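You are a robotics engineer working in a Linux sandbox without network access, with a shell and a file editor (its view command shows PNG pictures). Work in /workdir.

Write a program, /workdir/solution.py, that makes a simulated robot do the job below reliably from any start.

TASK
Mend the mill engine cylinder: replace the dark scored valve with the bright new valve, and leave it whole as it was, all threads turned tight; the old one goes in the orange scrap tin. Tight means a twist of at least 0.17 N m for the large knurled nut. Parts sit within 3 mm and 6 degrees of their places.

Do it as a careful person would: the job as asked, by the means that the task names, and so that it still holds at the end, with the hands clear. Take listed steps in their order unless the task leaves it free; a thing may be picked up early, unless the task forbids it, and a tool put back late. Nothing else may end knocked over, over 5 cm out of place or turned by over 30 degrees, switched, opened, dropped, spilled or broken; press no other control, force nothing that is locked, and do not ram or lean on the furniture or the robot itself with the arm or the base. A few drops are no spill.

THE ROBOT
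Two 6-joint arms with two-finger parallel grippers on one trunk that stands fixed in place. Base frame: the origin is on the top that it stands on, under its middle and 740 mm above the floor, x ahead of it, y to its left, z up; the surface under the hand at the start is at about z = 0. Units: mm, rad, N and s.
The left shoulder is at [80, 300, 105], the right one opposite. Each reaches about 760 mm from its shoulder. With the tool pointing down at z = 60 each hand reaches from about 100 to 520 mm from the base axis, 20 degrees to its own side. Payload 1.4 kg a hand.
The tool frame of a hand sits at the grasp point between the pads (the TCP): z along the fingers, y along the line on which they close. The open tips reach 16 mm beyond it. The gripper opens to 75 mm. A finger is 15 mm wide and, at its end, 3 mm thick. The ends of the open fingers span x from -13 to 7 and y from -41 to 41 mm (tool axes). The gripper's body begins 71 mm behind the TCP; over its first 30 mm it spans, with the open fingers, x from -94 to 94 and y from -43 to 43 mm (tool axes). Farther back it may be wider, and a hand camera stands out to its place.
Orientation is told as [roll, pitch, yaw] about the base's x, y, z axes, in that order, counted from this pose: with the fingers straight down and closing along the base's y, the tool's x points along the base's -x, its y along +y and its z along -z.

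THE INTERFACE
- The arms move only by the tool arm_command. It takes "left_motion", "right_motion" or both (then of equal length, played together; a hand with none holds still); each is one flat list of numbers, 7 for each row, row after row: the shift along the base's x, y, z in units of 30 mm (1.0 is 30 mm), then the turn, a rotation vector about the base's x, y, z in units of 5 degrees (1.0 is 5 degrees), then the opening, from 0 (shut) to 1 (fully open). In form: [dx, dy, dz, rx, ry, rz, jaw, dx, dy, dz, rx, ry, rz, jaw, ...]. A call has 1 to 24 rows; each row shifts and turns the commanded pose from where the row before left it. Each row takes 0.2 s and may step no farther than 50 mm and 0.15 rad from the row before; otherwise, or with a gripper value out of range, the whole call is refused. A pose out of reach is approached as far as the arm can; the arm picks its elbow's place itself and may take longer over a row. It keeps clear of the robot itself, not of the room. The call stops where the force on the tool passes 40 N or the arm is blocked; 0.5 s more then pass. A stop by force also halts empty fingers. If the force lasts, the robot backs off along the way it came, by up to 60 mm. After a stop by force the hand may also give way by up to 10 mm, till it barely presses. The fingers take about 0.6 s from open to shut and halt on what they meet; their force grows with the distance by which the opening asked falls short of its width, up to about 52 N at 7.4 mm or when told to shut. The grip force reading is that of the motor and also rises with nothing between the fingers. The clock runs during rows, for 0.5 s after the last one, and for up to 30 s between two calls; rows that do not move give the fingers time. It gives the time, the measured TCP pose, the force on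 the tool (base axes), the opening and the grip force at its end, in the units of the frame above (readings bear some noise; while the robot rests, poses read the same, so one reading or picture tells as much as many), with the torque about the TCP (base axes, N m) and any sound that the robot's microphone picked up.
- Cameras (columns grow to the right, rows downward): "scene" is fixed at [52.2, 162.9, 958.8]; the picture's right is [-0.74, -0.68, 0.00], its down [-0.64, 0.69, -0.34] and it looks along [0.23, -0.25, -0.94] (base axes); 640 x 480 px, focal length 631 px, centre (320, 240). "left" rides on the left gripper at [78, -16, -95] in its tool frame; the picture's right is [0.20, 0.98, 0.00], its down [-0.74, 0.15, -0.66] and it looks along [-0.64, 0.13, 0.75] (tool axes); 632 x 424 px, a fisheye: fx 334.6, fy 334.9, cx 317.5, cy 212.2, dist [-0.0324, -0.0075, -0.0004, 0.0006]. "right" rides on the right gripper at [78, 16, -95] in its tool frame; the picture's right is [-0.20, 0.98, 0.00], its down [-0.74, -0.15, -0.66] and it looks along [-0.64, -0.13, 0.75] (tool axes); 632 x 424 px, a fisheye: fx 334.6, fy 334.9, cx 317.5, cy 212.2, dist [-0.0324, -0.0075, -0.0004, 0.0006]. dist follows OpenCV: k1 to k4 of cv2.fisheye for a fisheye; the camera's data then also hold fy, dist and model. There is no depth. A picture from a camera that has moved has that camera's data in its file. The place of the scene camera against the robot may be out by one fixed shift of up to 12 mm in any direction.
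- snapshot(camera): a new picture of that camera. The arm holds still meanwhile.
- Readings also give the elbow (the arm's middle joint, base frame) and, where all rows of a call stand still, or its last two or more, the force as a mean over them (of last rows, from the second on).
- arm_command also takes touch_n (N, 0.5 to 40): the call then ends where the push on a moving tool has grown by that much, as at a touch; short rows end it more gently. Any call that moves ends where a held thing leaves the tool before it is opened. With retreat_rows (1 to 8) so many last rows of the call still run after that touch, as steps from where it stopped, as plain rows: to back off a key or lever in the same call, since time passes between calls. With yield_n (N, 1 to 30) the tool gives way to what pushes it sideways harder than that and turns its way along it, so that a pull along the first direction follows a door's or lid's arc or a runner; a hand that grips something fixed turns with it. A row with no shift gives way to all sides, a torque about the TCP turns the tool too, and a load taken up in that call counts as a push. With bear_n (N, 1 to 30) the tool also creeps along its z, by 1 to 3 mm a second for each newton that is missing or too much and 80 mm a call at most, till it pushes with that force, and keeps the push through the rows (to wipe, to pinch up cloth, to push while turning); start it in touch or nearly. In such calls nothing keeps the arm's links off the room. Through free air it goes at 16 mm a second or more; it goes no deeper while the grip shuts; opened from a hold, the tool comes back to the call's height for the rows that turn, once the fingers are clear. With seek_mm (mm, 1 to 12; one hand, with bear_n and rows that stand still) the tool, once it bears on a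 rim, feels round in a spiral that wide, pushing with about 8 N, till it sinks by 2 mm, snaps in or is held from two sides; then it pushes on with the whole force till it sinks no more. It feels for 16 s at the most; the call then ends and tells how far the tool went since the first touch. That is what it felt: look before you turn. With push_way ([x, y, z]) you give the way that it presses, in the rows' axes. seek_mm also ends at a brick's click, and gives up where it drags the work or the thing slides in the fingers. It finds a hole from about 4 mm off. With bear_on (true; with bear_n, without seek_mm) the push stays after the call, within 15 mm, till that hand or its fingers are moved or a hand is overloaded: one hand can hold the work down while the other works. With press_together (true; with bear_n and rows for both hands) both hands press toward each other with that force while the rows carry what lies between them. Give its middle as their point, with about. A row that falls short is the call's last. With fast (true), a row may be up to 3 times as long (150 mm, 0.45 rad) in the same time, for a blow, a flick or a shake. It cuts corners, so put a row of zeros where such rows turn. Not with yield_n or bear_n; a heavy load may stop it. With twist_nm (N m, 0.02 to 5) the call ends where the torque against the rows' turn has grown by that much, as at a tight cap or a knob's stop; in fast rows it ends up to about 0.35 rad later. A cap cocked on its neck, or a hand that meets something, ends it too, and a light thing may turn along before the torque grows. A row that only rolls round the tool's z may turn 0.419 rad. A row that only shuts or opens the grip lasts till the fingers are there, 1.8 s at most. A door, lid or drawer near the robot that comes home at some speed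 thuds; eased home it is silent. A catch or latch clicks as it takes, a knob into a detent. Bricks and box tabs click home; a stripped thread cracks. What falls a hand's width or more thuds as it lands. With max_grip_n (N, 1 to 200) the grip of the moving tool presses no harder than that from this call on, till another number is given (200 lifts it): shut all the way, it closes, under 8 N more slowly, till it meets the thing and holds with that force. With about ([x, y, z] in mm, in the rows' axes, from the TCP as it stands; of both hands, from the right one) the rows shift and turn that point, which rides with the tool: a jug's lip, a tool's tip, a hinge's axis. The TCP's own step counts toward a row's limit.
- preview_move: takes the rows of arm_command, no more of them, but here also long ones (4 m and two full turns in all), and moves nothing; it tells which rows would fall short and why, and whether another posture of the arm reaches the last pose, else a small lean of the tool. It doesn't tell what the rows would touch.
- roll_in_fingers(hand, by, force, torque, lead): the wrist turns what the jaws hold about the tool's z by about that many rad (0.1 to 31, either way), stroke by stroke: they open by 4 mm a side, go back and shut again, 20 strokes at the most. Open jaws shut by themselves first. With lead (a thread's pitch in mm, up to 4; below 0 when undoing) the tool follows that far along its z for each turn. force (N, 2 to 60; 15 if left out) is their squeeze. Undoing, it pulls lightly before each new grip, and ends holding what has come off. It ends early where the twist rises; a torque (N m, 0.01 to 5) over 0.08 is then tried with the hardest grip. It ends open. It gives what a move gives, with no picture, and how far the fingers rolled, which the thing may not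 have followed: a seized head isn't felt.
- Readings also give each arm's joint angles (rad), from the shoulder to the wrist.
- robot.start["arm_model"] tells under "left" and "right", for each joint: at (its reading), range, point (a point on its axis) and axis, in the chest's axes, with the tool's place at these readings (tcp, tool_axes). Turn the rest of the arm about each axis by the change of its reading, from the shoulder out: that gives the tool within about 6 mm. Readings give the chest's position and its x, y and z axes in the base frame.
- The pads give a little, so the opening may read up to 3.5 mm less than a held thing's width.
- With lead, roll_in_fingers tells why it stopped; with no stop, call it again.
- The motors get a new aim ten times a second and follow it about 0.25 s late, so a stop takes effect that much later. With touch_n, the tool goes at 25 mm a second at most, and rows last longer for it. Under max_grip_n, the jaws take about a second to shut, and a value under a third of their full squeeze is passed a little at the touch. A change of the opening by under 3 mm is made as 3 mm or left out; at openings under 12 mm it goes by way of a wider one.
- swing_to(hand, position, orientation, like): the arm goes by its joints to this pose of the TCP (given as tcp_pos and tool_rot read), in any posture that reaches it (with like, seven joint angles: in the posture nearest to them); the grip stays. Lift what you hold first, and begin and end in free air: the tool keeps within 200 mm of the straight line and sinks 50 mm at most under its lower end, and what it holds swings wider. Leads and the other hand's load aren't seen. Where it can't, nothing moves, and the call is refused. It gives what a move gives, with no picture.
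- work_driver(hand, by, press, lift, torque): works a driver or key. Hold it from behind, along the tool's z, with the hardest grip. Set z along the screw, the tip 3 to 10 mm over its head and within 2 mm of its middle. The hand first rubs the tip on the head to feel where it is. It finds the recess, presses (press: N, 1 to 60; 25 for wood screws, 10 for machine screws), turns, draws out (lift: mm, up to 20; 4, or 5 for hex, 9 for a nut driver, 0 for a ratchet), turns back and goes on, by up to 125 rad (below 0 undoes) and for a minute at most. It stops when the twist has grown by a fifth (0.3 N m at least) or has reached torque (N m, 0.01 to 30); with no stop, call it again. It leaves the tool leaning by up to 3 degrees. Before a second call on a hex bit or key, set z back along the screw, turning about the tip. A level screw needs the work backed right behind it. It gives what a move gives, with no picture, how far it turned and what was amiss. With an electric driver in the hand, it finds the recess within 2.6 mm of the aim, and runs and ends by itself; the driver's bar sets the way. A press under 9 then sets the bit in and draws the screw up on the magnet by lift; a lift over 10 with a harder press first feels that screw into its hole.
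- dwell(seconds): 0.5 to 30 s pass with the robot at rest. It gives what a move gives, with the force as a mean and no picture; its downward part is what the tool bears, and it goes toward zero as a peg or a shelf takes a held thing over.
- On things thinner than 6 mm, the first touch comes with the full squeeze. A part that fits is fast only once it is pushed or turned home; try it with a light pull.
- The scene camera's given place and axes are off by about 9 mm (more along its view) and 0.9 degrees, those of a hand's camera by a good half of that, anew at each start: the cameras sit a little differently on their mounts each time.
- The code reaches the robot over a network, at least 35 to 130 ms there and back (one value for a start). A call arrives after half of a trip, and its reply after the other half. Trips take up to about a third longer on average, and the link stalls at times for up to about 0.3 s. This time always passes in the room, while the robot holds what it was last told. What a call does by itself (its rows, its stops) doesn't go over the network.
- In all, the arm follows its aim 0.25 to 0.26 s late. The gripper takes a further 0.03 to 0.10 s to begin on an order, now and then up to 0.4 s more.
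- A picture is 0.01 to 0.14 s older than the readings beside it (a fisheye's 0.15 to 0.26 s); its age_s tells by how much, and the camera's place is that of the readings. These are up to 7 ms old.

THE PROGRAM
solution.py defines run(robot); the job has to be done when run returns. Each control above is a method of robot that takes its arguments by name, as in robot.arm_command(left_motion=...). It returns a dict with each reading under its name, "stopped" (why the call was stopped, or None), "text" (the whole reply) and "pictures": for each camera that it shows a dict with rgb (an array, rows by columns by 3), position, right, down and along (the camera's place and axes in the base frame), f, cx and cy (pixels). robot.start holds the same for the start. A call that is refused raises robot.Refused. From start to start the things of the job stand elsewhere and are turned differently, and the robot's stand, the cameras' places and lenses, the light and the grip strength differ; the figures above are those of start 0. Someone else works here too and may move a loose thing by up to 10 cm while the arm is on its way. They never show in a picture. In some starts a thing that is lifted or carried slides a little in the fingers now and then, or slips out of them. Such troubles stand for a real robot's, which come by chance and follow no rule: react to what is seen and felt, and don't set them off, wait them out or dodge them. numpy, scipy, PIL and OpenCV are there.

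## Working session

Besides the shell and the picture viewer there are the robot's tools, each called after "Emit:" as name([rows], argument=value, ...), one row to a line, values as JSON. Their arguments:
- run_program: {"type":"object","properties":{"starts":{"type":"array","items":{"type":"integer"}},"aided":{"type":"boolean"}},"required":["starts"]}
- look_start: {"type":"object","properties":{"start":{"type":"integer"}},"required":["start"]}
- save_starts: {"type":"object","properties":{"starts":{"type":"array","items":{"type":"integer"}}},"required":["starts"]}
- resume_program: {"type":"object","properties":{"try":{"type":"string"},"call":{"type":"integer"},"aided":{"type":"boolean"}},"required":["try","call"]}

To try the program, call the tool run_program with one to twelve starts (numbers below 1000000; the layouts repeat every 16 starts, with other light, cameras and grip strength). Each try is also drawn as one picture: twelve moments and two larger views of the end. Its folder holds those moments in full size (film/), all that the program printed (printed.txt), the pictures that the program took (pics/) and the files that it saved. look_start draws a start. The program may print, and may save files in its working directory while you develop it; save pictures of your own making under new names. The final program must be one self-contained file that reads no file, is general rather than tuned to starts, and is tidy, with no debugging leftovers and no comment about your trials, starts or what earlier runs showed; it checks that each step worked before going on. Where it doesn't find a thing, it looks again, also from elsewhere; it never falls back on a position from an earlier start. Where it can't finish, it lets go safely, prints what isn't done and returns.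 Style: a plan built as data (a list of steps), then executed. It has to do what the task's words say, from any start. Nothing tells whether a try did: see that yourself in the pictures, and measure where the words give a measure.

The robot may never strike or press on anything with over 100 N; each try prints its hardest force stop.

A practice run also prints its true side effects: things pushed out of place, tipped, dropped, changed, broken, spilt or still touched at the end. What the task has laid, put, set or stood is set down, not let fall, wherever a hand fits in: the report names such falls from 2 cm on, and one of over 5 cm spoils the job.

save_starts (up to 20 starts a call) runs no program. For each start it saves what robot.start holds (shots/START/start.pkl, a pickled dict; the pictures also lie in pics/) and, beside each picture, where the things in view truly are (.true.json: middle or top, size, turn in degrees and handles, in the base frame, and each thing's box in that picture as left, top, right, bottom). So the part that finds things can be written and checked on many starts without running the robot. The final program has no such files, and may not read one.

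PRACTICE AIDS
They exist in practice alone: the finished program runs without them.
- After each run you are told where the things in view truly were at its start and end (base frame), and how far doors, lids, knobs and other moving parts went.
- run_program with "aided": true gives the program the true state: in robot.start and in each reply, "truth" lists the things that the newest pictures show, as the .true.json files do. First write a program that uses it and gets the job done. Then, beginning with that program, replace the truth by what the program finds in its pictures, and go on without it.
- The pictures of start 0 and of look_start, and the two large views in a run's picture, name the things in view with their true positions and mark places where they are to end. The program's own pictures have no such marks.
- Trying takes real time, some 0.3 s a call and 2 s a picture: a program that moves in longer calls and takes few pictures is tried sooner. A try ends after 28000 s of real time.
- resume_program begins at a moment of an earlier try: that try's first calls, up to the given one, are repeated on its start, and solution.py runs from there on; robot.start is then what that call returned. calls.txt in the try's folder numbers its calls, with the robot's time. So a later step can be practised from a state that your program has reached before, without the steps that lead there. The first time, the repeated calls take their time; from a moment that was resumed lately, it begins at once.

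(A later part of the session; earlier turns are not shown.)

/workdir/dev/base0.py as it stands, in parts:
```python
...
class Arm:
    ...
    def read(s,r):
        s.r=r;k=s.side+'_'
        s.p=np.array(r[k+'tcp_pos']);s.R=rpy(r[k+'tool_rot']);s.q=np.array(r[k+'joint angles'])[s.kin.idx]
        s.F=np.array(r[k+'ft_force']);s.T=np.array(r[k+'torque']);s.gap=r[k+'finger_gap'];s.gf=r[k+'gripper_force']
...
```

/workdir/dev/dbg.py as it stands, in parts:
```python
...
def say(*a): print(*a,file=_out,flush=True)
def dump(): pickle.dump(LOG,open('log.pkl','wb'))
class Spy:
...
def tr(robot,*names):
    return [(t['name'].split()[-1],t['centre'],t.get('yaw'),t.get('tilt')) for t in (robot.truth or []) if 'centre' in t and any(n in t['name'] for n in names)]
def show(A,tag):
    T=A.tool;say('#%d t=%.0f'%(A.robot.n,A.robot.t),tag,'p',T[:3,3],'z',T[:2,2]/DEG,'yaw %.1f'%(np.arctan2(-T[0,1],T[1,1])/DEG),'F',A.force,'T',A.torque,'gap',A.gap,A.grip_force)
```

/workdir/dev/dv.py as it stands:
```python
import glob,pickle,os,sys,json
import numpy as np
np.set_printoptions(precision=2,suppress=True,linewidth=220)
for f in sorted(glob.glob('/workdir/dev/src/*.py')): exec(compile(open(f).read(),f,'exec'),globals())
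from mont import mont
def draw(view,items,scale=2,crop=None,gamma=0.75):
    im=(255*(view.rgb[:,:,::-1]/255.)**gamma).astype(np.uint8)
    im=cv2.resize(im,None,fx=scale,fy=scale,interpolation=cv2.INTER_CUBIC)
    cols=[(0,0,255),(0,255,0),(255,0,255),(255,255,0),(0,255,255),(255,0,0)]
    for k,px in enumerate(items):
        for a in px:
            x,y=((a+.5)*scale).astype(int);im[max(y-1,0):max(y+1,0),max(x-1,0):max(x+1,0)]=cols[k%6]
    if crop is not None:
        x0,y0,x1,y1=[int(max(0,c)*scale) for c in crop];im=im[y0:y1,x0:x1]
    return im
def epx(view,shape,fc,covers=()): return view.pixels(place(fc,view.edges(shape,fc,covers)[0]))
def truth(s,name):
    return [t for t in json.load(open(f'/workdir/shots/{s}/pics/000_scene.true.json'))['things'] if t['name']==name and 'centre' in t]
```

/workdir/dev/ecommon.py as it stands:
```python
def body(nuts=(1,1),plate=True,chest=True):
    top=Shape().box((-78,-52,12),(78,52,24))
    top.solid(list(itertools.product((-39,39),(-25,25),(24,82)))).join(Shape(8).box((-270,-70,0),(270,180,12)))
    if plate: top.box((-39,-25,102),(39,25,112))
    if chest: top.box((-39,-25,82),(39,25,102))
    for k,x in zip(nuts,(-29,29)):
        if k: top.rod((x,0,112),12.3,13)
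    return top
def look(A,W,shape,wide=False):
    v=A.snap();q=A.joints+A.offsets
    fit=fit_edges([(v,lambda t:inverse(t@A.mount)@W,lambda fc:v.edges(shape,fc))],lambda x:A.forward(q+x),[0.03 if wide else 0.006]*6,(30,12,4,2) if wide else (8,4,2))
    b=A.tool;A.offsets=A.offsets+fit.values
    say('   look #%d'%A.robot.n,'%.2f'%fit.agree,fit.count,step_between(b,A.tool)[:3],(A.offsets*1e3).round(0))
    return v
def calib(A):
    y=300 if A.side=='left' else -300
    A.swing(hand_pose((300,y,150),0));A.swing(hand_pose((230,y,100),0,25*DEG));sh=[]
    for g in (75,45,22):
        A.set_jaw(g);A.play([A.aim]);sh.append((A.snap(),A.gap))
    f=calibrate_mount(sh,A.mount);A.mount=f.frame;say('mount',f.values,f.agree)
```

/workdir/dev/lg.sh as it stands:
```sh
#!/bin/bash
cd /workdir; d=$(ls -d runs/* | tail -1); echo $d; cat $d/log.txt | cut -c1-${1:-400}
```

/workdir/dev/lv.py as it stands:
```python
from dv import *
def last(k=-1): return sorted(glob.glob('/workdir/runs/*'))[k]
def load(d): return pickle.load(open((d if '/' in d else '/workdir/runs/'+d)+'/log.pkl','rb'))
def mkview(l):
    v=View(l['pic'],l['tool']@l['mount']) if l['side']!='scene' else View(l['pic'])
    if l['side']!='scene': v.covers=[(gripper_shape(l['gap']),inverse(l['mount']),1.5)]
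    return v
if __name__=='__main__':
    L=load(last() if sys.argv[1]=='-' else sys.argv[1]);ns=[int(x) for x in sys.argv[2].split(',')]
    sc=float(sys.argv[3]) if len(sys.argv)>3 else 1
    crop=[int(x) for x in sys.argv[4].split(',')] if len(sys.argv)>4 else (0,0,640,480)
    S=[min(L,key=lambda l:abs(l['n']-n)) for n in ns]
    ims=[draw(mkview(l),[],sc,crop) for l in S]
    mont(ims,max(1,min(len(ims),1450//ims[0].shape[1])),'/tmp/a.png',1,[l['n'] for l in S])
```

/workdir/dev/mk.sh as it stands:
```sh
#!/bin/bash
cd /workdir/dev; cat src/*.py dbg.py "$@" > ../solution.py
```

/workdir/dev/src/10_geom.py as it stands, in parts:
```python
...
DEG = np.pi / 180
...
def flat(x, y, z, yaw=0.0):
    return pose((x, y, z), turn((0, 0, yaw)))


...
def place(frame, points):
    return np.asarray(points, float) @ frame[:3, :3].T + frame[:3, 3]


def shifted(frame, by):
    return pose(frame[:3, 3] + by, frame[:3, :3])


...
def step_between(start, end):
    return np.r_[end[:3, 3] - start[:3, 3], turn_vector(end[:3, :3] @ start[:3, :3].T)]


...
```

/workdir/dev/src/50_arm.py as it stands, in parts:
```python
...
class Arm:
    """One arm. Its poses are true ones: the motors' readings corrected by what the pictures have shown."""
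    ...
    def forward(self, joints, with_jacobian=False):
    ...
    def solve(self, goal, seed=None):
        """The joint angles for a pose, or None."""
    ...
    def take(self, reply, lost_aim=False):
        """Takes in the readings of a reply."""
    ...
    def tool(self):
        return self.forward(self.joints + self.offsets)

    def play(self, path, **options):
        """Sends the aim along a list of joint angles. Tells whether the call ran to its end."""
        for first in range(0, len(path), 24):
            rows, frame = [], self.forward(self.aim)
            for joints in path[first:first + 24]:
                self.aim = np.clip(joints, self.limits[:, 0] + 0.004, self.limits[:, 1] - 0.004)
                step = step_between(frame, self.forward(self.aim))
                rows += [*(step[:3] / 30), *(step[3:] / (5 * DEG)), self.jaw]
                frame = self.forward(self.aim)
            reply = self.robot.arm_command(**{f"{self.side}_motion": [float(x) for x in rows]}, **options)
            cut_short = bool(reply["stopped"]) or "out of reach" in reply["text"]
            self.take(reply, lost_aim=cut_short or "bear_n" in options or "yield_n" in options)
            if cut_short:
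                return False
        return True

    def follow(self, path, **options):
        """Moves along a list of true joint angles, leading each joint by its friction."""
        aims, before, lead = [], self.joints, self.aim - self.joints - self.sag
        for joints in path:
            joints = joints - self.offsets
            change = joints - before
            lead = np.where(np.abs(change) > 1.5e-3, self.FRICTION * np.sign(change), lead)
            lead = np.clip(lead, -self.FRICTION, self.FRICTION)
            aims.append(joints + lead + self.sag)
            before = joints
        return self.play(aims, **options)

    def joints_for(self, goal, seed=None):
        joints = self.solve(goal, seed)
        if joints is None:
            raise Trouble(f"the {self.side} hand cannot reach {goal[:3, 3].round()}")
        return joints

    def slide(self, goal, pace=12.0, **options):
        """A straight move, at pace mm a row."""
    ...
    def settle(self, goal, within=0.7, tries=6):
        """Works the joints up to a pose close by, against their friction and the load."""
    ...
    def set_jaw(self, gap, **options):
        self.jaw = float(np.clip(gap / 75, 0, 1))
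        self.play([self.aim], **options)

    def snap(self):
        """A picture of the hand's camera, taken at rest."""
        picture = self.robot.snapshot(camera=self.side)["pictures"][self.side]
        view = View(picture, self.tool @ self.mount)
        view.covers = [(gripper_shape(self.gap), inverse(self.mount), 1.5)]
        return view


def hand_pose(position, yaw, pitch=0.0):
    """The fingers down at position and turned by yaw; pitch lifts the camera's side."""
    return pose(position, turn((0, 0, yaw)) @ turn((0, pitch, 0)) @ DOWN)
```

```bash
cd /workdir; ls -d runs/* | tail -2;  /workdir/dev/lg.sh 170 | awk 'NR<32 || NR>70'
```

```text
runs/008_start1
runs/008_start2
runs/008_start2
mount [ 2.22  3.79 -1.75  0.    0.   -0.01] 0.892687375766015
   look #15 0.60 673 [-1.34  4.61  0.57] [-14.  -9.  11.   6.  -1.  32.]
   look #23 0.60 598 [-0.42  0.04 -0.56] [-13.  -6.  10.   9.   0.  34.]
#25 t=21 at p [289.97 103.71 130.25] z [0.13 0.02] yaw -40.5 F [ 0.3 -0.9  0. ] T [-0.01  0.02  0.04] gap 42.1 0.2
#26 t=22 back p [289.67 102.45 131.47] z [-0.14 -0.18] yaw -149.5 F [ 1.6 -0.7  0.2] T [0.04 0.   0.04] gap 42.1 0.0
#27 t=23 shut p [289.36 103.15 130.37] z [-0.14 -0.05] yaw -149.5 F [1.2 0.  0.7] T [-0.03 -0.08  0.08] gap 23.4 60.7
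#28 t=24 break p [289.81 103.63 130.29] z [-0.12 -0.04] yaw -147.8 F [-0.9  1.2 -0.2] T [-0.01 -0.03 -0.06] gap 23.4 59.5
#29 t=25 break p [289.58 103.31 130.33] z [-0.1  -0.03] yaw -145.6 F [-0.7  1.3  1. ] T [-0.18  0.01 -0.03] gap 23.4 59.9
#30 t=26 break p [289.72 103.37 130.24] z [ 0.06 -0.2 ] yaw -143.0 F [-0.8  0.9 -0.3] T [ 0.11  0.14 -0.04] gap 23.4 60.0
#31 t=26 break p [289.76 103.83 130.39] z [-0.14 -0.06] yaw -140.6 F [-1.4  0.9 -0.2] T [-0.23 -0.15 -0.09] gap 23.4 59.7
#32 t=27 break p [289.62 103.69 130.31] z [-0.05 -0.14] yaw -138.6 F [-2.8  2.7 -0.8] T [-0.44 -0.23 -0.08] gap 23.4 60.1
#33 t=28 break p [289.86 104.14 130.36] z [-0.09 -0.03] yaw -135.6 F [-0.8  2.7 -0.1] T [-0.36 -0.14 -0.03] gap 23.4 60.5
#34 t=30 turned p [289.76 105.34 130.2 ] z [-0.13  0.06] yaw 68.0 F [-1.9  0.1  0.4] T [-0.06 -0.45 -0.06] gap 23.4 59.8
[('nut', [290.0, 104.0, 119.0], 127.0, 0)]
#36 t=34 back p [290.28 102.77 130.86] z [ 0.16 -0.02] yaw -149.7 F [ 0.1 -0.6 -0.4] T [ 0.04 -0.01  0.05] gap 42.5 0.0
#37 t=35 shut p [289.38 103.26 130.74] z [ 0.32 -0.06] yaw -149.8 F [1.  0.7 0.5] T [-0.02  0.12 -0.01] gap 23.8 60.1
#38 t=38 turned p [289.67 104.95 130.31] z [-0.24  0.23] yaw 67.9 F [-2.3 -0.2  0.6] T [-0.17 -0.55 -0.06] gap 23.8 60.0
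[('nut', [290.0, 104.0, 120.0], -15.0, 0)]
#40 t=41 back p [289.38 102.25 131.15] z [-0.  -0.3] yaw -149.3 F [ 0.5 -0.8  1.9] T [0.03 0.   0.04] gap 41.7 0.2
#41 t=42 shut p [288.78 102.96 130.77] z [-0.04  0.  ] yaw -149.7 F [ 1.2 -0.3 -0.2] T [ 0.    0.12 -0.02] gap 23.8 60.1
#42 t=45 turned p [290.26 105.24 130.72] z [-0.44  0.06] yaw 67.9 F [-0.8  0.7 -0.1] T [-0.33 -0.48 -0.06] gap 23.8 60.3
[('nut', [290.0, 104.0, 120.0], -157.0, 0)]
#44 t=49 back p [289.98 102.97 131.15] z [ 0.42 -0.  ] yaw -149.4 F [ 1.  -0.3  0.3] T [0.   0.03 0.05] gap 41.7 0.1
#45 t=50 shut p [289.47 103.46 130.93] z [ 0.48 -0.11] yaw -149.5 F [1.4 0.9 0. ] T [-0.25  0.02  0.03] gap 23.8 59.6
#46 t=53 turned p [290.06 105.34 130.52] z [-0.57  0.06] yaw 68.1 F [ 1.1 -0.3 -0.4] T [-0.1  -0.24 -0.04] gap 23.4 59.5
[('nut', [290.0, 104.0, 121.0], 58.0, 0)]
#48 t=56 back p [291.16 103.67 131.84] z [ 0.42 -0.01] yaw -149.5 F [0.  0.  0.5] T [0.   0.02 0.02] gap 42.5 0.1
#49 t=57 shut p [290.75 104.16 132.05] z [0.42 0.12] yaw -149.5 F [ 1.1  0.1 -0.3] T [-0.05  0.04  0.02] gap 23.4 60.1
#50 t=60 turned p [290.26 105.22 131.61] z [-0.48 -0.3 ] yaw 68.0 F [-0.7 -1.   2.1] T [ 0.07 -0.25 -0.06] gap 23.4 59.6
[('nut', [290.0, 104.0, 121.0], -84.0, 0)]
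```

```bash
cd /workdir; tail -22 runs/008_start2/log.txt | cut -c1-170; cd dev; python3 lv.py 008_start2 74,76 2.2 150,60,470,280
```

```text
[('nut', [290.0, 104.0, 122.0], 133.0, 0)]
#56 t=71 back p [291.37 102.97 133.26] z [0.26 0.04] yaw -149.6 F [ 1.6 -1.   1. ] T [0.02 0.01 0.03] gap 42.5 0.1
#57 t=72 shut p [290.47 103.86 133.06] z [0.31 0.19] yaw -149.7 F [ 1.5 -1.3 -0.3] T [-0.04  0.02 -0.01] gap 23.4 60.2
#58 t=74 turned p [289.88 104.33 132.71] z [-0.56 -0.2 ] yaw 68.0 F [-0.7 -0.6  0.4] T [-0.12 -0.35 -0.02] gap 23.4 59.9
[('nut', [290.0, 104.0, 123.0], -10.0, 0)]
#60 t=78 back p [292.14 104.07 133.16] z [0.37 0.09] yaw -149.4 F [ 0.  -0.7  0.2] T [0.01 0.01 0.01] gap 42.5 0.0
#61 t=79 shut p [291.64 104.36 133.04] z [ 0.42 -0.01] yaw -149.5 F [ 1.2  0.1 -0.1] T [-0.03  0.07  0.  ] gap 23.8 60.0
#62 t=81 turned p [289.97 104.21 132.71] z [-0.49 -0.61] yaw 67.7 F [-1.8 -0.9  0. ] T [-0.08 -0.52 -0.04] gap 23.8 59.9
[('nut', [290.0, 104.0, 123.0], -154.0, 0)]
#64 t=85 back p [291.13 104.85 133.36] z [0.21 0.14] yaw -149.5 F [ 1.9 -0.9  0.6] T [0.01 0.03 0.02] gap 41.7 0.1
#65 t=86 shut p [291.63 104.66 133.34] z [ 0.42 -0.01] yaw -149.5 F [ 2.  -1.4  1.1] T [0.13 0.13 0.07] gap 23.8 60.3
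#66 t=88 turned p [290.18 103.92 133.22] z [-0.77 -0.54] yaw 68.0 F [-0.4 -0.9  1.2] T [-0.05 -0.47 -0.02] gap 23.8 59.6
[('nut', [290.0, 104.0, 124.0], 62.0, 0)]
#67 t=89 pull p [289.18 104.71 133.13] z [-0.99 -0.19] yaw 68.1 F [-3.2  0.4 -9.1] T [-0.37 -0.41 -0.01] gap 23.8 60.1
#70 t=93 back p [291.97 103.07 134.73] z [ 0.5  -0.16] yaw -149.7 F [ 0.5 -0.7  1.6] T [-0.04  0.03  0.05] gap 41.7 0.1
#71 t=94 shut p [290.96 104.16 133.84] z [0.52 0.04] yaw -149.7 F [ 1.  -0.2  0.5] T [0.01 0.07 0.02] gap 23.4 59.5
#72 t=97 turned p [290.19 104.03 133.8 ] z [-0.46 -0.55] yaw 68.5 F [ 0.6 -1.3  0.3] T [ 0.04 -0.04 -0.02] gap 23.4 60.2
[('nut', [290.0, 104.0, 125.0], -80.0, 0)]
#73 t=98 pull p [289.8  104.72 138.01] z [-0.62 -0.35] yaw 68.5 F [-0.4 -0.8 -0.7] T [-0.02  0.   -0.03] gap 23.4 60.4
off
#76 t=99 up p [289.52 105.29 148.62] z [-0.88 -0.24] yaw 68.5 F [ 0.   0.  -0.8] T [-0.02 -0.02  0.  ] gap 23.4 60.3
[('nut', [290.0, 104.0, 140.0], -80.0, 0), ('nut', [290.0, 46.0, 118.0], -90.0, 0), ('cylinder', [290.0, 75.0, 68.0], -90.0, 0)]
```

View /tmp/a.png

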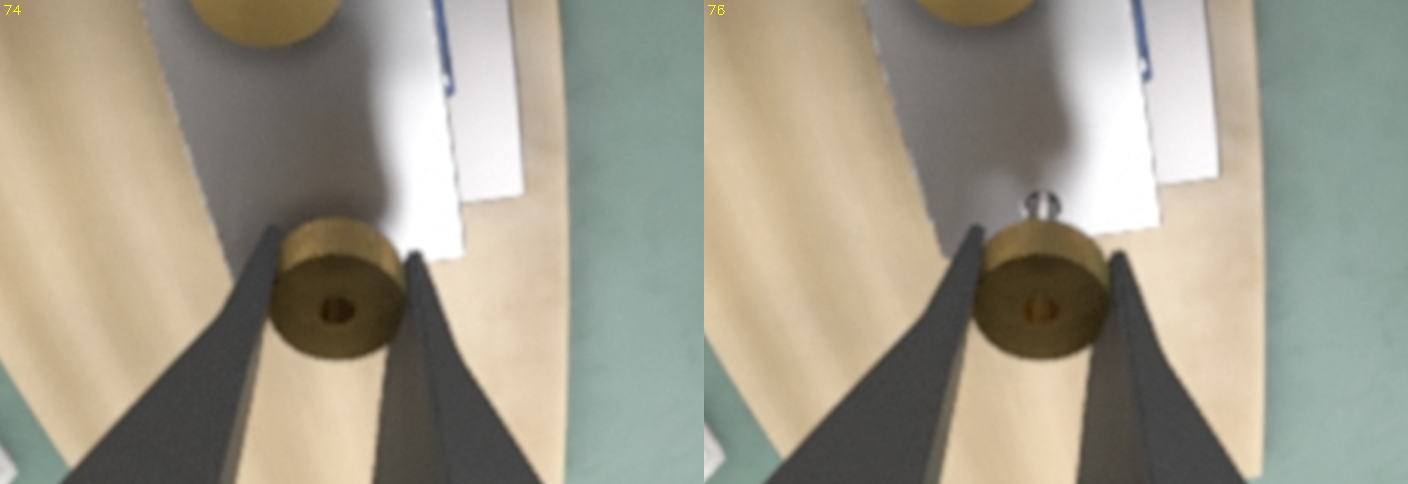

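```bash
cd /workdir/dev
python3 - <<'EOF'
s=open('src/50_arm.py').read()
a=s.index('    def play(');b=s.index('    def follow(')
s=s[:a]+'''    def play(self, path, **options):
        """Sends the aim along a list of joint angles. Tells whether the call ran to its end."""
        largest = np.array([45, 0.14]) * (3 if options.get("fast") else 1)
        aims, rows = [self.aim], []
        for joints in path:
            start, joints = aims[-1], np.clip(joints, self.limits[:, 0] + 0.004, self.limits[:, 1] - 0.004)
            size = np.linalg.norm(step_between(self.forward(start), self.forward(joints)).reshape(2, 3), axis=1)
            count = int((size / largest).max()) + 1
            for k in range(1, count + 1):
                aims.append(start + (joints - start) * k / count)
                step = step_between(self.forward(aims[-2]), self.forward(aims[-1]))
                rows.append([*(step[:3] / 30), *(step[3:] / (5 * DEG)), self.jaw])
        for first in range(0, len(rows), 24):
            motion = np.ravel(rows[first:first + 24]).tolist()
            reply = self.robot.arm_command(**{f"{self.side}_motion": motion}, **options)
            self.aim = aims[min(first + 24, len(rows))]
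            cut_short = bool(reply["stopped"]) or "out of reach" in reply["text"]
            self.take(reply, lost_aim=cut_short or "bear_n" in options or "yield_n" in options)
            if cut_short:
                return False
        return True

'''+s[b:]
open('src/50_arm.py','w').write(s)
EOF
python3 - <<'EOF'
import pickle,base64,numpy as np
from lv import *
l=load('008_start2')[-1];st=pickle.load(open('../shots/2/start.pkl','rb'))
st['pictures']={k:dict(v,rgb=np.zeros((8,8,3),np.uint8)) for k,v in st['pictures'].items()}
open('state.py','w').write('import base64\nSTATE=pickle.loads(base64.b64decode(%r))\n'%base64.b64encode(pickle.dumps(dict(start=st,mount=l['mount'],offsets=l['offsets']))))
EOF
cat > e6.py <<'EOF'
def arc(A,c,y0,y1,z0,z1,step=0.4):
    n=int(np.ceil(abs(y1-y0)/step));P=[];q=None
    for k in range(1,n+1):
        q=A.joints_for(hand_pose((c[0],c[1],z0+(z1-z0)*k/n),y0+(y1-y0)*k/n),q);P.append(q)
    return P
def goto(A,p,yaw,pace=12,settle=True):
    g=hand_pose(p,yaw);A.slide(g,pace)
    if settle: A.settle(g,1.0,4)
    return g
def setdown(A,p,yaw,gap):
    goto(A,np.array(p)+(0,0,8),yaw);A.snap();show(A,'above');goto(A,np.array(p)-(0,0,2),yaw,3,False);show(A,'down');say(tr(A.robot,'nut','chest','valve'))
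    A.set_jaw(gap);A.sag[:]=0;A.snap();goto(A,np.array(p)+(0,0,30),yaw,15,False);A.snap()
def run(robot):
  robot=Spy(robot);say(robot.start.keys());now=robot.start;robot.start=STATE['start']
  try:
    W=flat(290,75,0,-np.pi/2)
    A=Arm(robot,'left');A.mount=STATE['mount'];A.offsets=STATE['offsets'];A.take(now,True);A.jaw=0
    goto(A,(290,104,158),-0.7,settle=False);A.snap();goto(A,(350,170,150),-0.7,25,False)
    setdown(A,(380,170,30),-0.7,42)
    goto(A,(350,150,150),-0.7,25,False)
    nut=place(W,(29,0,0));yaw=np.arctan2(*(nut[:2]-A.base)[::-1])
    z=130.5;y0=yaw-1.9;y1=yaw+1.9
    goto(A,nut+(0,0,150),-np.pi/2,20,False);look(A,W,body((0,1)));g=goto(A,nut+(0,0,z),-np.pi/2);look(A,W,body((0,1)));A.settle(g)
    A.follow(arc(A,nut,-np.pi/2,y0,z,z),fast=True)
    for i in range(14):
        A.set_jaw(0)
        if i==0:
            for k in range(8): A.follow(arc(A,nut,y0+k*.015,y0+k*.015+.015,z,z));show(A,'break');say(tr(robot,'nut'))
        A.follow(arc(A,nut,y0+(.12 if i==0 else 0),y1,z,z+0.6),fast=True);show(A,'turned')
        if i>7:
            z1=A.tool[2,3];aim=A.aim.copy();A.play([A.solve(shifted(A.forward(aim),(0,0,9)),aim)]);show(A,'pull')
            if A.tool[2,3]-z1>3: say('off');break
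            A.play([aim])
        A.set_jaw(42);z+=0.2
        A.follow(arc(A,nut,y1,y0,z,z),fast=True)
    goto(A,nut+(0,0,150),y1,settle=False);A.snap();goto(A,(290,110,155),y1,25,False);goto(A,(350,130,140),-0.7,25,False)
    setdown(A,(400,115,30),-0.7,42)
    goto(A,(360,130,140),-0.7,25,False);A.set_jaw(70);Y=-np.pi/2
    for name,zg,spot,sh in (('plate',119.5,(280,260,29.5),body((0,0))),('chest',101.5,(370,265,31.5),body((0,0),False))):
        goto(A,(290,75,155),-0.5,25,False);A.snap();goto(A,(290,75,150),Y,25,False);look(A,W,sh)
        g=goto(A,(290,75,zg),Y);look(A,W,sh);A.settle(g);A.set_jaw(0);show(A,'grip');A.snap();say(tr(robot,'chest'))
        for zz in (zg+8,zg+16,zg+26,152):
            goto(A,(290,75,zz),Y,4);show(A,'lift');A.snap();say(tr(robot,'chest'))
        goto(A,(spot[0],spot[1],150),Y,20,False);A.snap();setdown(A,spot,Y,70)
        goto(A,(spot[0],spot[1],90),Y+0.7,20,False);A.snap();goto(A,(spot[0],spot[1],150),Y+0.7,20,False)
    for yaw in (0.3,-0.5,Y,-2.4):
        goto(A,(290,75,150),yaw,25,False);A.snap()
    A.set_jaw(42);goto(A,(290,75,125),Y,25,False);A.snap();goto(A,(290,75,110),Y,25,False);A.snap();say(robot.truth);show(A,'end')
    pickle.dump(dict(offsets=A.offsets,aim=A.aim,sag=A.sag),open('state.pkl','wb'))
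  finally: dump()
EOF
./mk.sh ecommon.py state.py e6.py; tail -3 ../runs/008_start2/calls.txt
```

```text
74 97.8 s snapshot
75 98.6 s arm_command
76 98.6 s snapshot
```

Emit:
resume_program(try="008_start2", call=75, aided=true)

```text
start 2: the program ran to its end; ended at 314 s after 195 calls; force stops 0; side effects: none; picture: runs/009_start2/film.png
truly, at the start (base frame, mm): bright new valve middle [234.0, -60.0, 21.0], turned -56.0 degrees; blue valve chest middle [290.0, 75.0, 92.0], turned -90.0 degrees; bright chest plate middle [290.0, 75.0, 107.0], turned -90.0 degrees; large knurled nut middle [290.0, 104.0, 118.0], turned -90.0 degrees; large knurled nut middle [290.0, 46.0, 118.0], turned -90.0 degrees; orange scrap tin top [365.0, -125.0, 16.0], turned -90.0 degrees; orange scrap tin middle [365.0, -125.0, 23.0], turned -90.0 degrees; valve repair board middle [345.0, 75.0, 6.0], turned -90.0 degrees; blue mill cylinder middle [290.0, 75.0, 68.0], turned -90.0 degrees; yellow duster middle [329.0, 556.0, 13.0], its own corners [[216.0, 480.0, 1.0], [433.0, 486.0, 1.0], [429.0, 641.0, 1.0], [228.0, 640.0, 1.0]], 40% lying open; valve leaflet middle [609.0, 77.0, 133.0], turned -90.0 degrees
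truly, at the end (base frame, mm): bright new valve middle [234.0, -60.0, 21.0], turned -56.0 degrees; blue valve chest middle [373.0, 261.0, 22.0], turned -90.0 degrees; bright chest plate middle [285.0, 259.0, 17.0], turned -90.0 degrees; large knurled nut middle [385.0, 165.0, 19.0], turned 172.0 degrees; large knurled nut middle [406.0, 109.0, 19.0], turned -178.0 degrees; dark scored valve middle [290.0, 75.0, 91.0], turned -90.0 degrees; orange scrap tin top [365.0, -125.0, 16.0], turned -90.0 degrees; blue mill cylinder middle [290.0, 75.0, 68.0], turned -90.0 degrees; valve repair board middle [345.0, 75.0, 6.0], turned -90.0 degrees; orange scrap tin middle [365.0, -125.0, 23.0], turned -90.0 degrees; valve leaflet middle [609.0, 77.0, 133.0], turned -90.0 degrees
```

```bash
/workdir/dev/lg.sh 200 | grep -v turned | sed 's/\.0,/,/g; s/\.0\]/]/g'
```

```text
runs/009_start2
dict_keys(['stopped', 'text', 'time_s', 'left_tcp_pos', 'left_tool_rot', 'left_ft_force', 'left_torque', 'left_finger_gap', 'left_gripper_force', 'left_joint angles', 'left_elbow', 'right_tcp_pos', 'r
#8 t=110 above p [380.16 170.5   37.24] z [-0.12  0.13] yaw -39.8 F [-1.9  0.1 -0.8] T [ 0.01 -0.01 -0.02] gap 23.4 60.6
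#9 t=111 down p [381.96 169.04  28.84] z [ 0.22 -0.09] yaw -39.9 F [-0.4  0.   0.9] T [-0.06  0.01 -0.01] gap 23.4 60.1
[('valve', [234, -60, 21], -56, 0), ('chest', [290, 75, 92], -90, 0), ('plate', [290, 75, 107], -90, 0), ('nut', [385, 165, 20], 172, 1), ('nut', [290, 46, 118], 
   look #16 0.61 335 [-1.09  1.53 -0.23] [-16.  -7.  13.  13.  -5.  36.]
   look #21 0.57 310 [ 0.01 -0.36 -0.28] [-14. -10.  18.   8.  -2.  33.]
#30 t=128 break p [289.97  46.73 130.43] z [-0.3   0.18] yaw -156.3 F [-1.5  1.1 -0.4] T [-0.05  0.09 -0.03] gap 23.4 60.3
[('nut', [385, 165, 19], 172, 0), ('nut', [290, 46, 118], -90, 0)]
#31 t=129 break p [290.06  46.72 130.42] z [-0.26  0.08] yaw -155.9 F [-0.1  0.   0. ] T [ 0.01  0.07 -0.07] gap 23.4 60.1
[('nut', [385, 165, 19], 172, 0), ('nut', [290, 46, 118], -89, 0)]
#32 t=130 break p [290.13  46.5  130.74] z [-0.19 -0.02] yaw -154.2 F [0.7 1.2 0.7] T [-0.17 -0.11 -0.07] gap 23.4 60.3
[('nut', [385, 165, 19], 172, 0), ('nut', [290, 46, 118], -88, 0)]
#33 t=131 break p [289.92  46.5  130.55] z [-0.29 -0.06] yaw -153.9 F [-1.2  2.8  0. ] T [ 0.02  0.05 -0.15] gap 23.4 60.2
[('nut', [385, 165, 19], 172, 0), ('nut', [290, 46, 118], -87, 0)]
#34 t=131 break p [290.2   46.69 130.56] z [-0.28 -0.06] yaw -153.1 F [-1.   1.2 -0.6] T [ 0.02  0.13 -0.03] gap 23.4 60.1
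[('nut', [385, 165, 19], 172, 0), ('nut', [290, 46, 118], -87, 0)]
#35 t=132 break p [290.17  46.67 130.61] z [-0.34  0.11] yaw -151.7 F [-1.9  1.6 -0.8] T [-0.27 -0.2  -0.09] gap 23.4 60.1
[('nut', [385, 165, 19], 172, 0), ('nut', [290, 46, 118], -85, 0)]
#36 t=133 break p [290.06  46.65 130.63] z [-0.33  0.11] yaw -150.7 F [-1.9  2.8  0.3] T [-0.46 -0.21 -0.07] gap 23.4 59.3
[('nut', [385, 165, 19], 172, 0), ('nut', [290, 46, 118], -84, 0)]
#37 t=134 break p [290.05  46.65 130.65] z [-0.35  0.17] yaw -150.1 F [ 0.2  1.6 -0.3] T [-0.01  0.13 -0.07] gap 23.4 60.1
[('nut', [385, 165, 19], 172, 0), ('nut', [290, 46, 118], -84, 0)]
#71 t=195 pull p [288.11  46.17 133.01] z [-1.42  0.41] yaw 61.3 F [-2.8  0.5 -6. ] T [-0.28 -0.25 -0.04] gap 23.8 60.4
#77 t=204 pull p [289.95  45.55 138.51] z [-1.28  0.19] yaw 61.4 F [ 0.2  0.3 -1.6] T [-0.03  0.01  0.01] gap 23.8 59.6
off
#87 t=216 above p [398.91 116.64  34.91] z [-0.15  0.18] yaw -40.0 F [-0.9  0.9 -1.2] T [-0.03  0.01  0.07] gap 23.8 60.0
#88 t=218 down p [402.02 114.7   31.66] z [ 0.56 -0.23] yaw -40.0 F [-0.2  0.4  0.3] T [-0.04 -0.02  0.  ] gap 23.8 60.1
[('valve', [234, -60, 21], -56, 0), ('chest', [290, 75, 92], -90, 0), ('plate', [290, 75, 107], -90, 0), ('nut', [385, 165, 19], 172, 0), ('nut', [406, 109, 23], 
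   look #98 0.61 338 [ 0.15 -0.59 -0.26] [-14.  -7.  14.   9.  -4.  36.]
   look #101 0.59 303 [1.21 0.03 0.8 ] [-18.  -1.   3.  17.  -7.  30.]
#107 t=234 grip p [290.59  74.16 119.31] z [ 0.16 -0.12] yaw -90.1 F [-0.2 -0.2 -0.1] T [-0.02  0.08  0.  ] gap 49.5 59.9
[('chest', [290, 75, 92], -90, 0), ('plate', [290, 75, 107], -90, 0)]
#113 t=238 lift p [289.89  75.22 127.33] z [0.05 0.  ] yaw -89.9 F [ 0.   1.  -2.7] T [ 0.03  0.01 -0.01] gap 49.5 59.9
[('chest', [290, 75, 92], -90, 0), ('plate', [290, 75, 115], -90, 0)]
#119 t=243 lift p [290.11  74.91 135.32] z [ 0.04 -0.06] yaw -90.1 F [ 0.5 -0.7 -2.7] T [ 0.   -0.02  0.01] gap 49.5 60.0
[('chest', [290, 75, 92], -90, 0), ('plate', [290, 75, 123], -90, 0)]
#122 t=245 lift p [289.42  75.17 145.45] z [-0.13 -0.05] yaw -89.9 F [-0.9  0.8 -3.1] T [-0.03 -0.02  0.03] gap 49.5 60.1
[('chest', [290, 75, 92], -90, 0), ('plate', [289, 75, 133], -90, 0)]
#124 t=246 lift p [289.55  74.27 152.33] z [-0.08 -0.23] yaw -90.1 F [-0.6  1.7 -4.6] T [ 0.01 -0.01 -0.02] gap 49.5 60.3
[('chest', [290, 75, 92], -90, 0), ('plate', [289, 74, 140], -90, 0)]
#133 t=254 above p [279.46 259.94  36.51] z [-0.21  0.13] yaw -90.1 F [ 0.4  0.5 -3.3] T [-0.02  0.02  0.  ] gap 49.5 60.3
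#134 t=256 down p [281.14 259.56  28.51] z [-0.1   0.01] yaw -89.8 F [ 0.5  0.  -1.6] T [ 0.04 -0.01 -0.02] gap 49.5 60.1
[('valve', [234, -60, 21], -56, 0), ('chest', [290, 75, 92], -90, 0), ('plate', [285, 259, 17], -90, 0), ('nut', [385, 165, 19], 172, 0), ('nut', [406, 109, 19], 
   look #145 0.62 297 [-0.88 -0.72 -0.18] [-14.   3.  -0.  20.  -5.  38.]
   look #149 0.61 292 [0.45 1.21 1.42] [-18.   1.  -3.  27.  -8.  27.]
#151 t=272 grip p [290.21  75.68 101.65] z [-0.01 -0.23] yaw -89.7 F [ 1.1 -1.3  1.3] T [ 0.19  0.1  -0.03] gap 49.9 59.9
[('chest', [290, 75, 92], -90, 0), ('plate', [285, 259, 17], -90, 0)]
#155 t=275 lift p [289.32  75.29 108.83] z [-0.45  0.36] yaw -90.0 F [-0.4  1.6 -4.6] T [-0.03  0.    0.  ] gap 49.9 59.8
[('chest', [290, 74, 99], -90, 0), ('plate', [285, 259, 17], -90, 0)]
#160 t=278 lift p [290.22  74.82 116.6 ] z [-0.17  0.23] yaw -89.9 F [ 0.9 -0.6 -2.8] T [0.   0.02 0.02] gap 49.9 60.6
[('chest', [290, 74, 106], -90, 0), ('plate', [285, 259, 17], -90, 0)]
#163 t=280 lift p [290.09  75.24 127.87] z [-0.06  0.05] yaw -90.2 F [-1.2  1.3 -4.9] T [-0.04 -0.03  0.03] gap 49.9 59.8
[('chest', [290, 74, 118], -90, 0), ('plate', [285, 259, 17], -90, 0)]
#166 t=283 lift p [290.36  74.87 152.38] z [-0.17  0.12] yaw -89.9 F [-0.4  1.9 -5.7] T [-0.01 -0.05 -0.04] gap 49.9 59.9
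[('chest', [291, 73, 143], -90, 0), ('plate', [285, 259, 17], -90, 0)]
#174 t=291 above p [370.27 264.93  39.18] z [ 0.03 -0.06] yaw -89.9 F [-0.1  0.  -4.4] T [0.01 0.01 0.05] gap 49.9 60.7
#175 t=293 down p [369.59 264.92  31.16] z [ 0.14 -0.01] yaw -89.9 F [-0.2 -0.5 -2.3] T [-0.03  0.03  0.  ] gap 49.9 60.6
[('valve', [234, -60, 21], -56, 0), ('chest', [373, 261, 23], -90, 0), ('plate', [285, 259, 17], -90, 0), ('nut', [385, 165, 19], 172, 0), ('nut', [406, 109, 19],
[{'name': 'bright new valve', 'centre': [234, -60, 21], 'size': [24, 22, 17], 'yaw': -56, 'tilt': 0, 'foot_top_z': [12, 29]}, {'name': 'blue valve chest', 'centre': [373, 261, 22
#195 t=314 end p [291.69  71.65 110.24] z [ 0.11 -0.23] yaw -90.0 F [ 0.3 -1.1  0.3] T [ 0.02 -0.03 -0.01] gap 41.7 0.1
```

```bash
cd /workdir/dev; python3 -c "
from lv import *
L=load('009_start2');print([l['n'] for l in L]);print([t for t in L[-1]['truth'] if 'scored' in t['name']])
"; python3 lv.py 009_start2 96,123,143,167,184,186,190,195 2.2 170,20,490,240; cp /tmp/a.png /tmp/b.png;  python3 lv.py 009_start2 11,13,136,138,140,177,179,181 1 50,0,530,300
```

```text
[2, 8, 11, 13, 16, 21, 79, 87, 90, 92, 96, 98, 101, 108, 114, 120, 123, 125, 127, 133, 136, 138, 140, 143, 145, 149, 152, 156, 161, 164, 167, 169, 174, 177, 179, 181, 184, 186, 188, 190, 193, 195]
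[{'name': 'dark scored valve', 'centre': [290.0, 75.0, 91.0], 'size': [24.0, 22.0, 17.0], 'yaw': -90.0, 'tilt': 0, 'foot_top_z': [82.0, 99.0]}]
```

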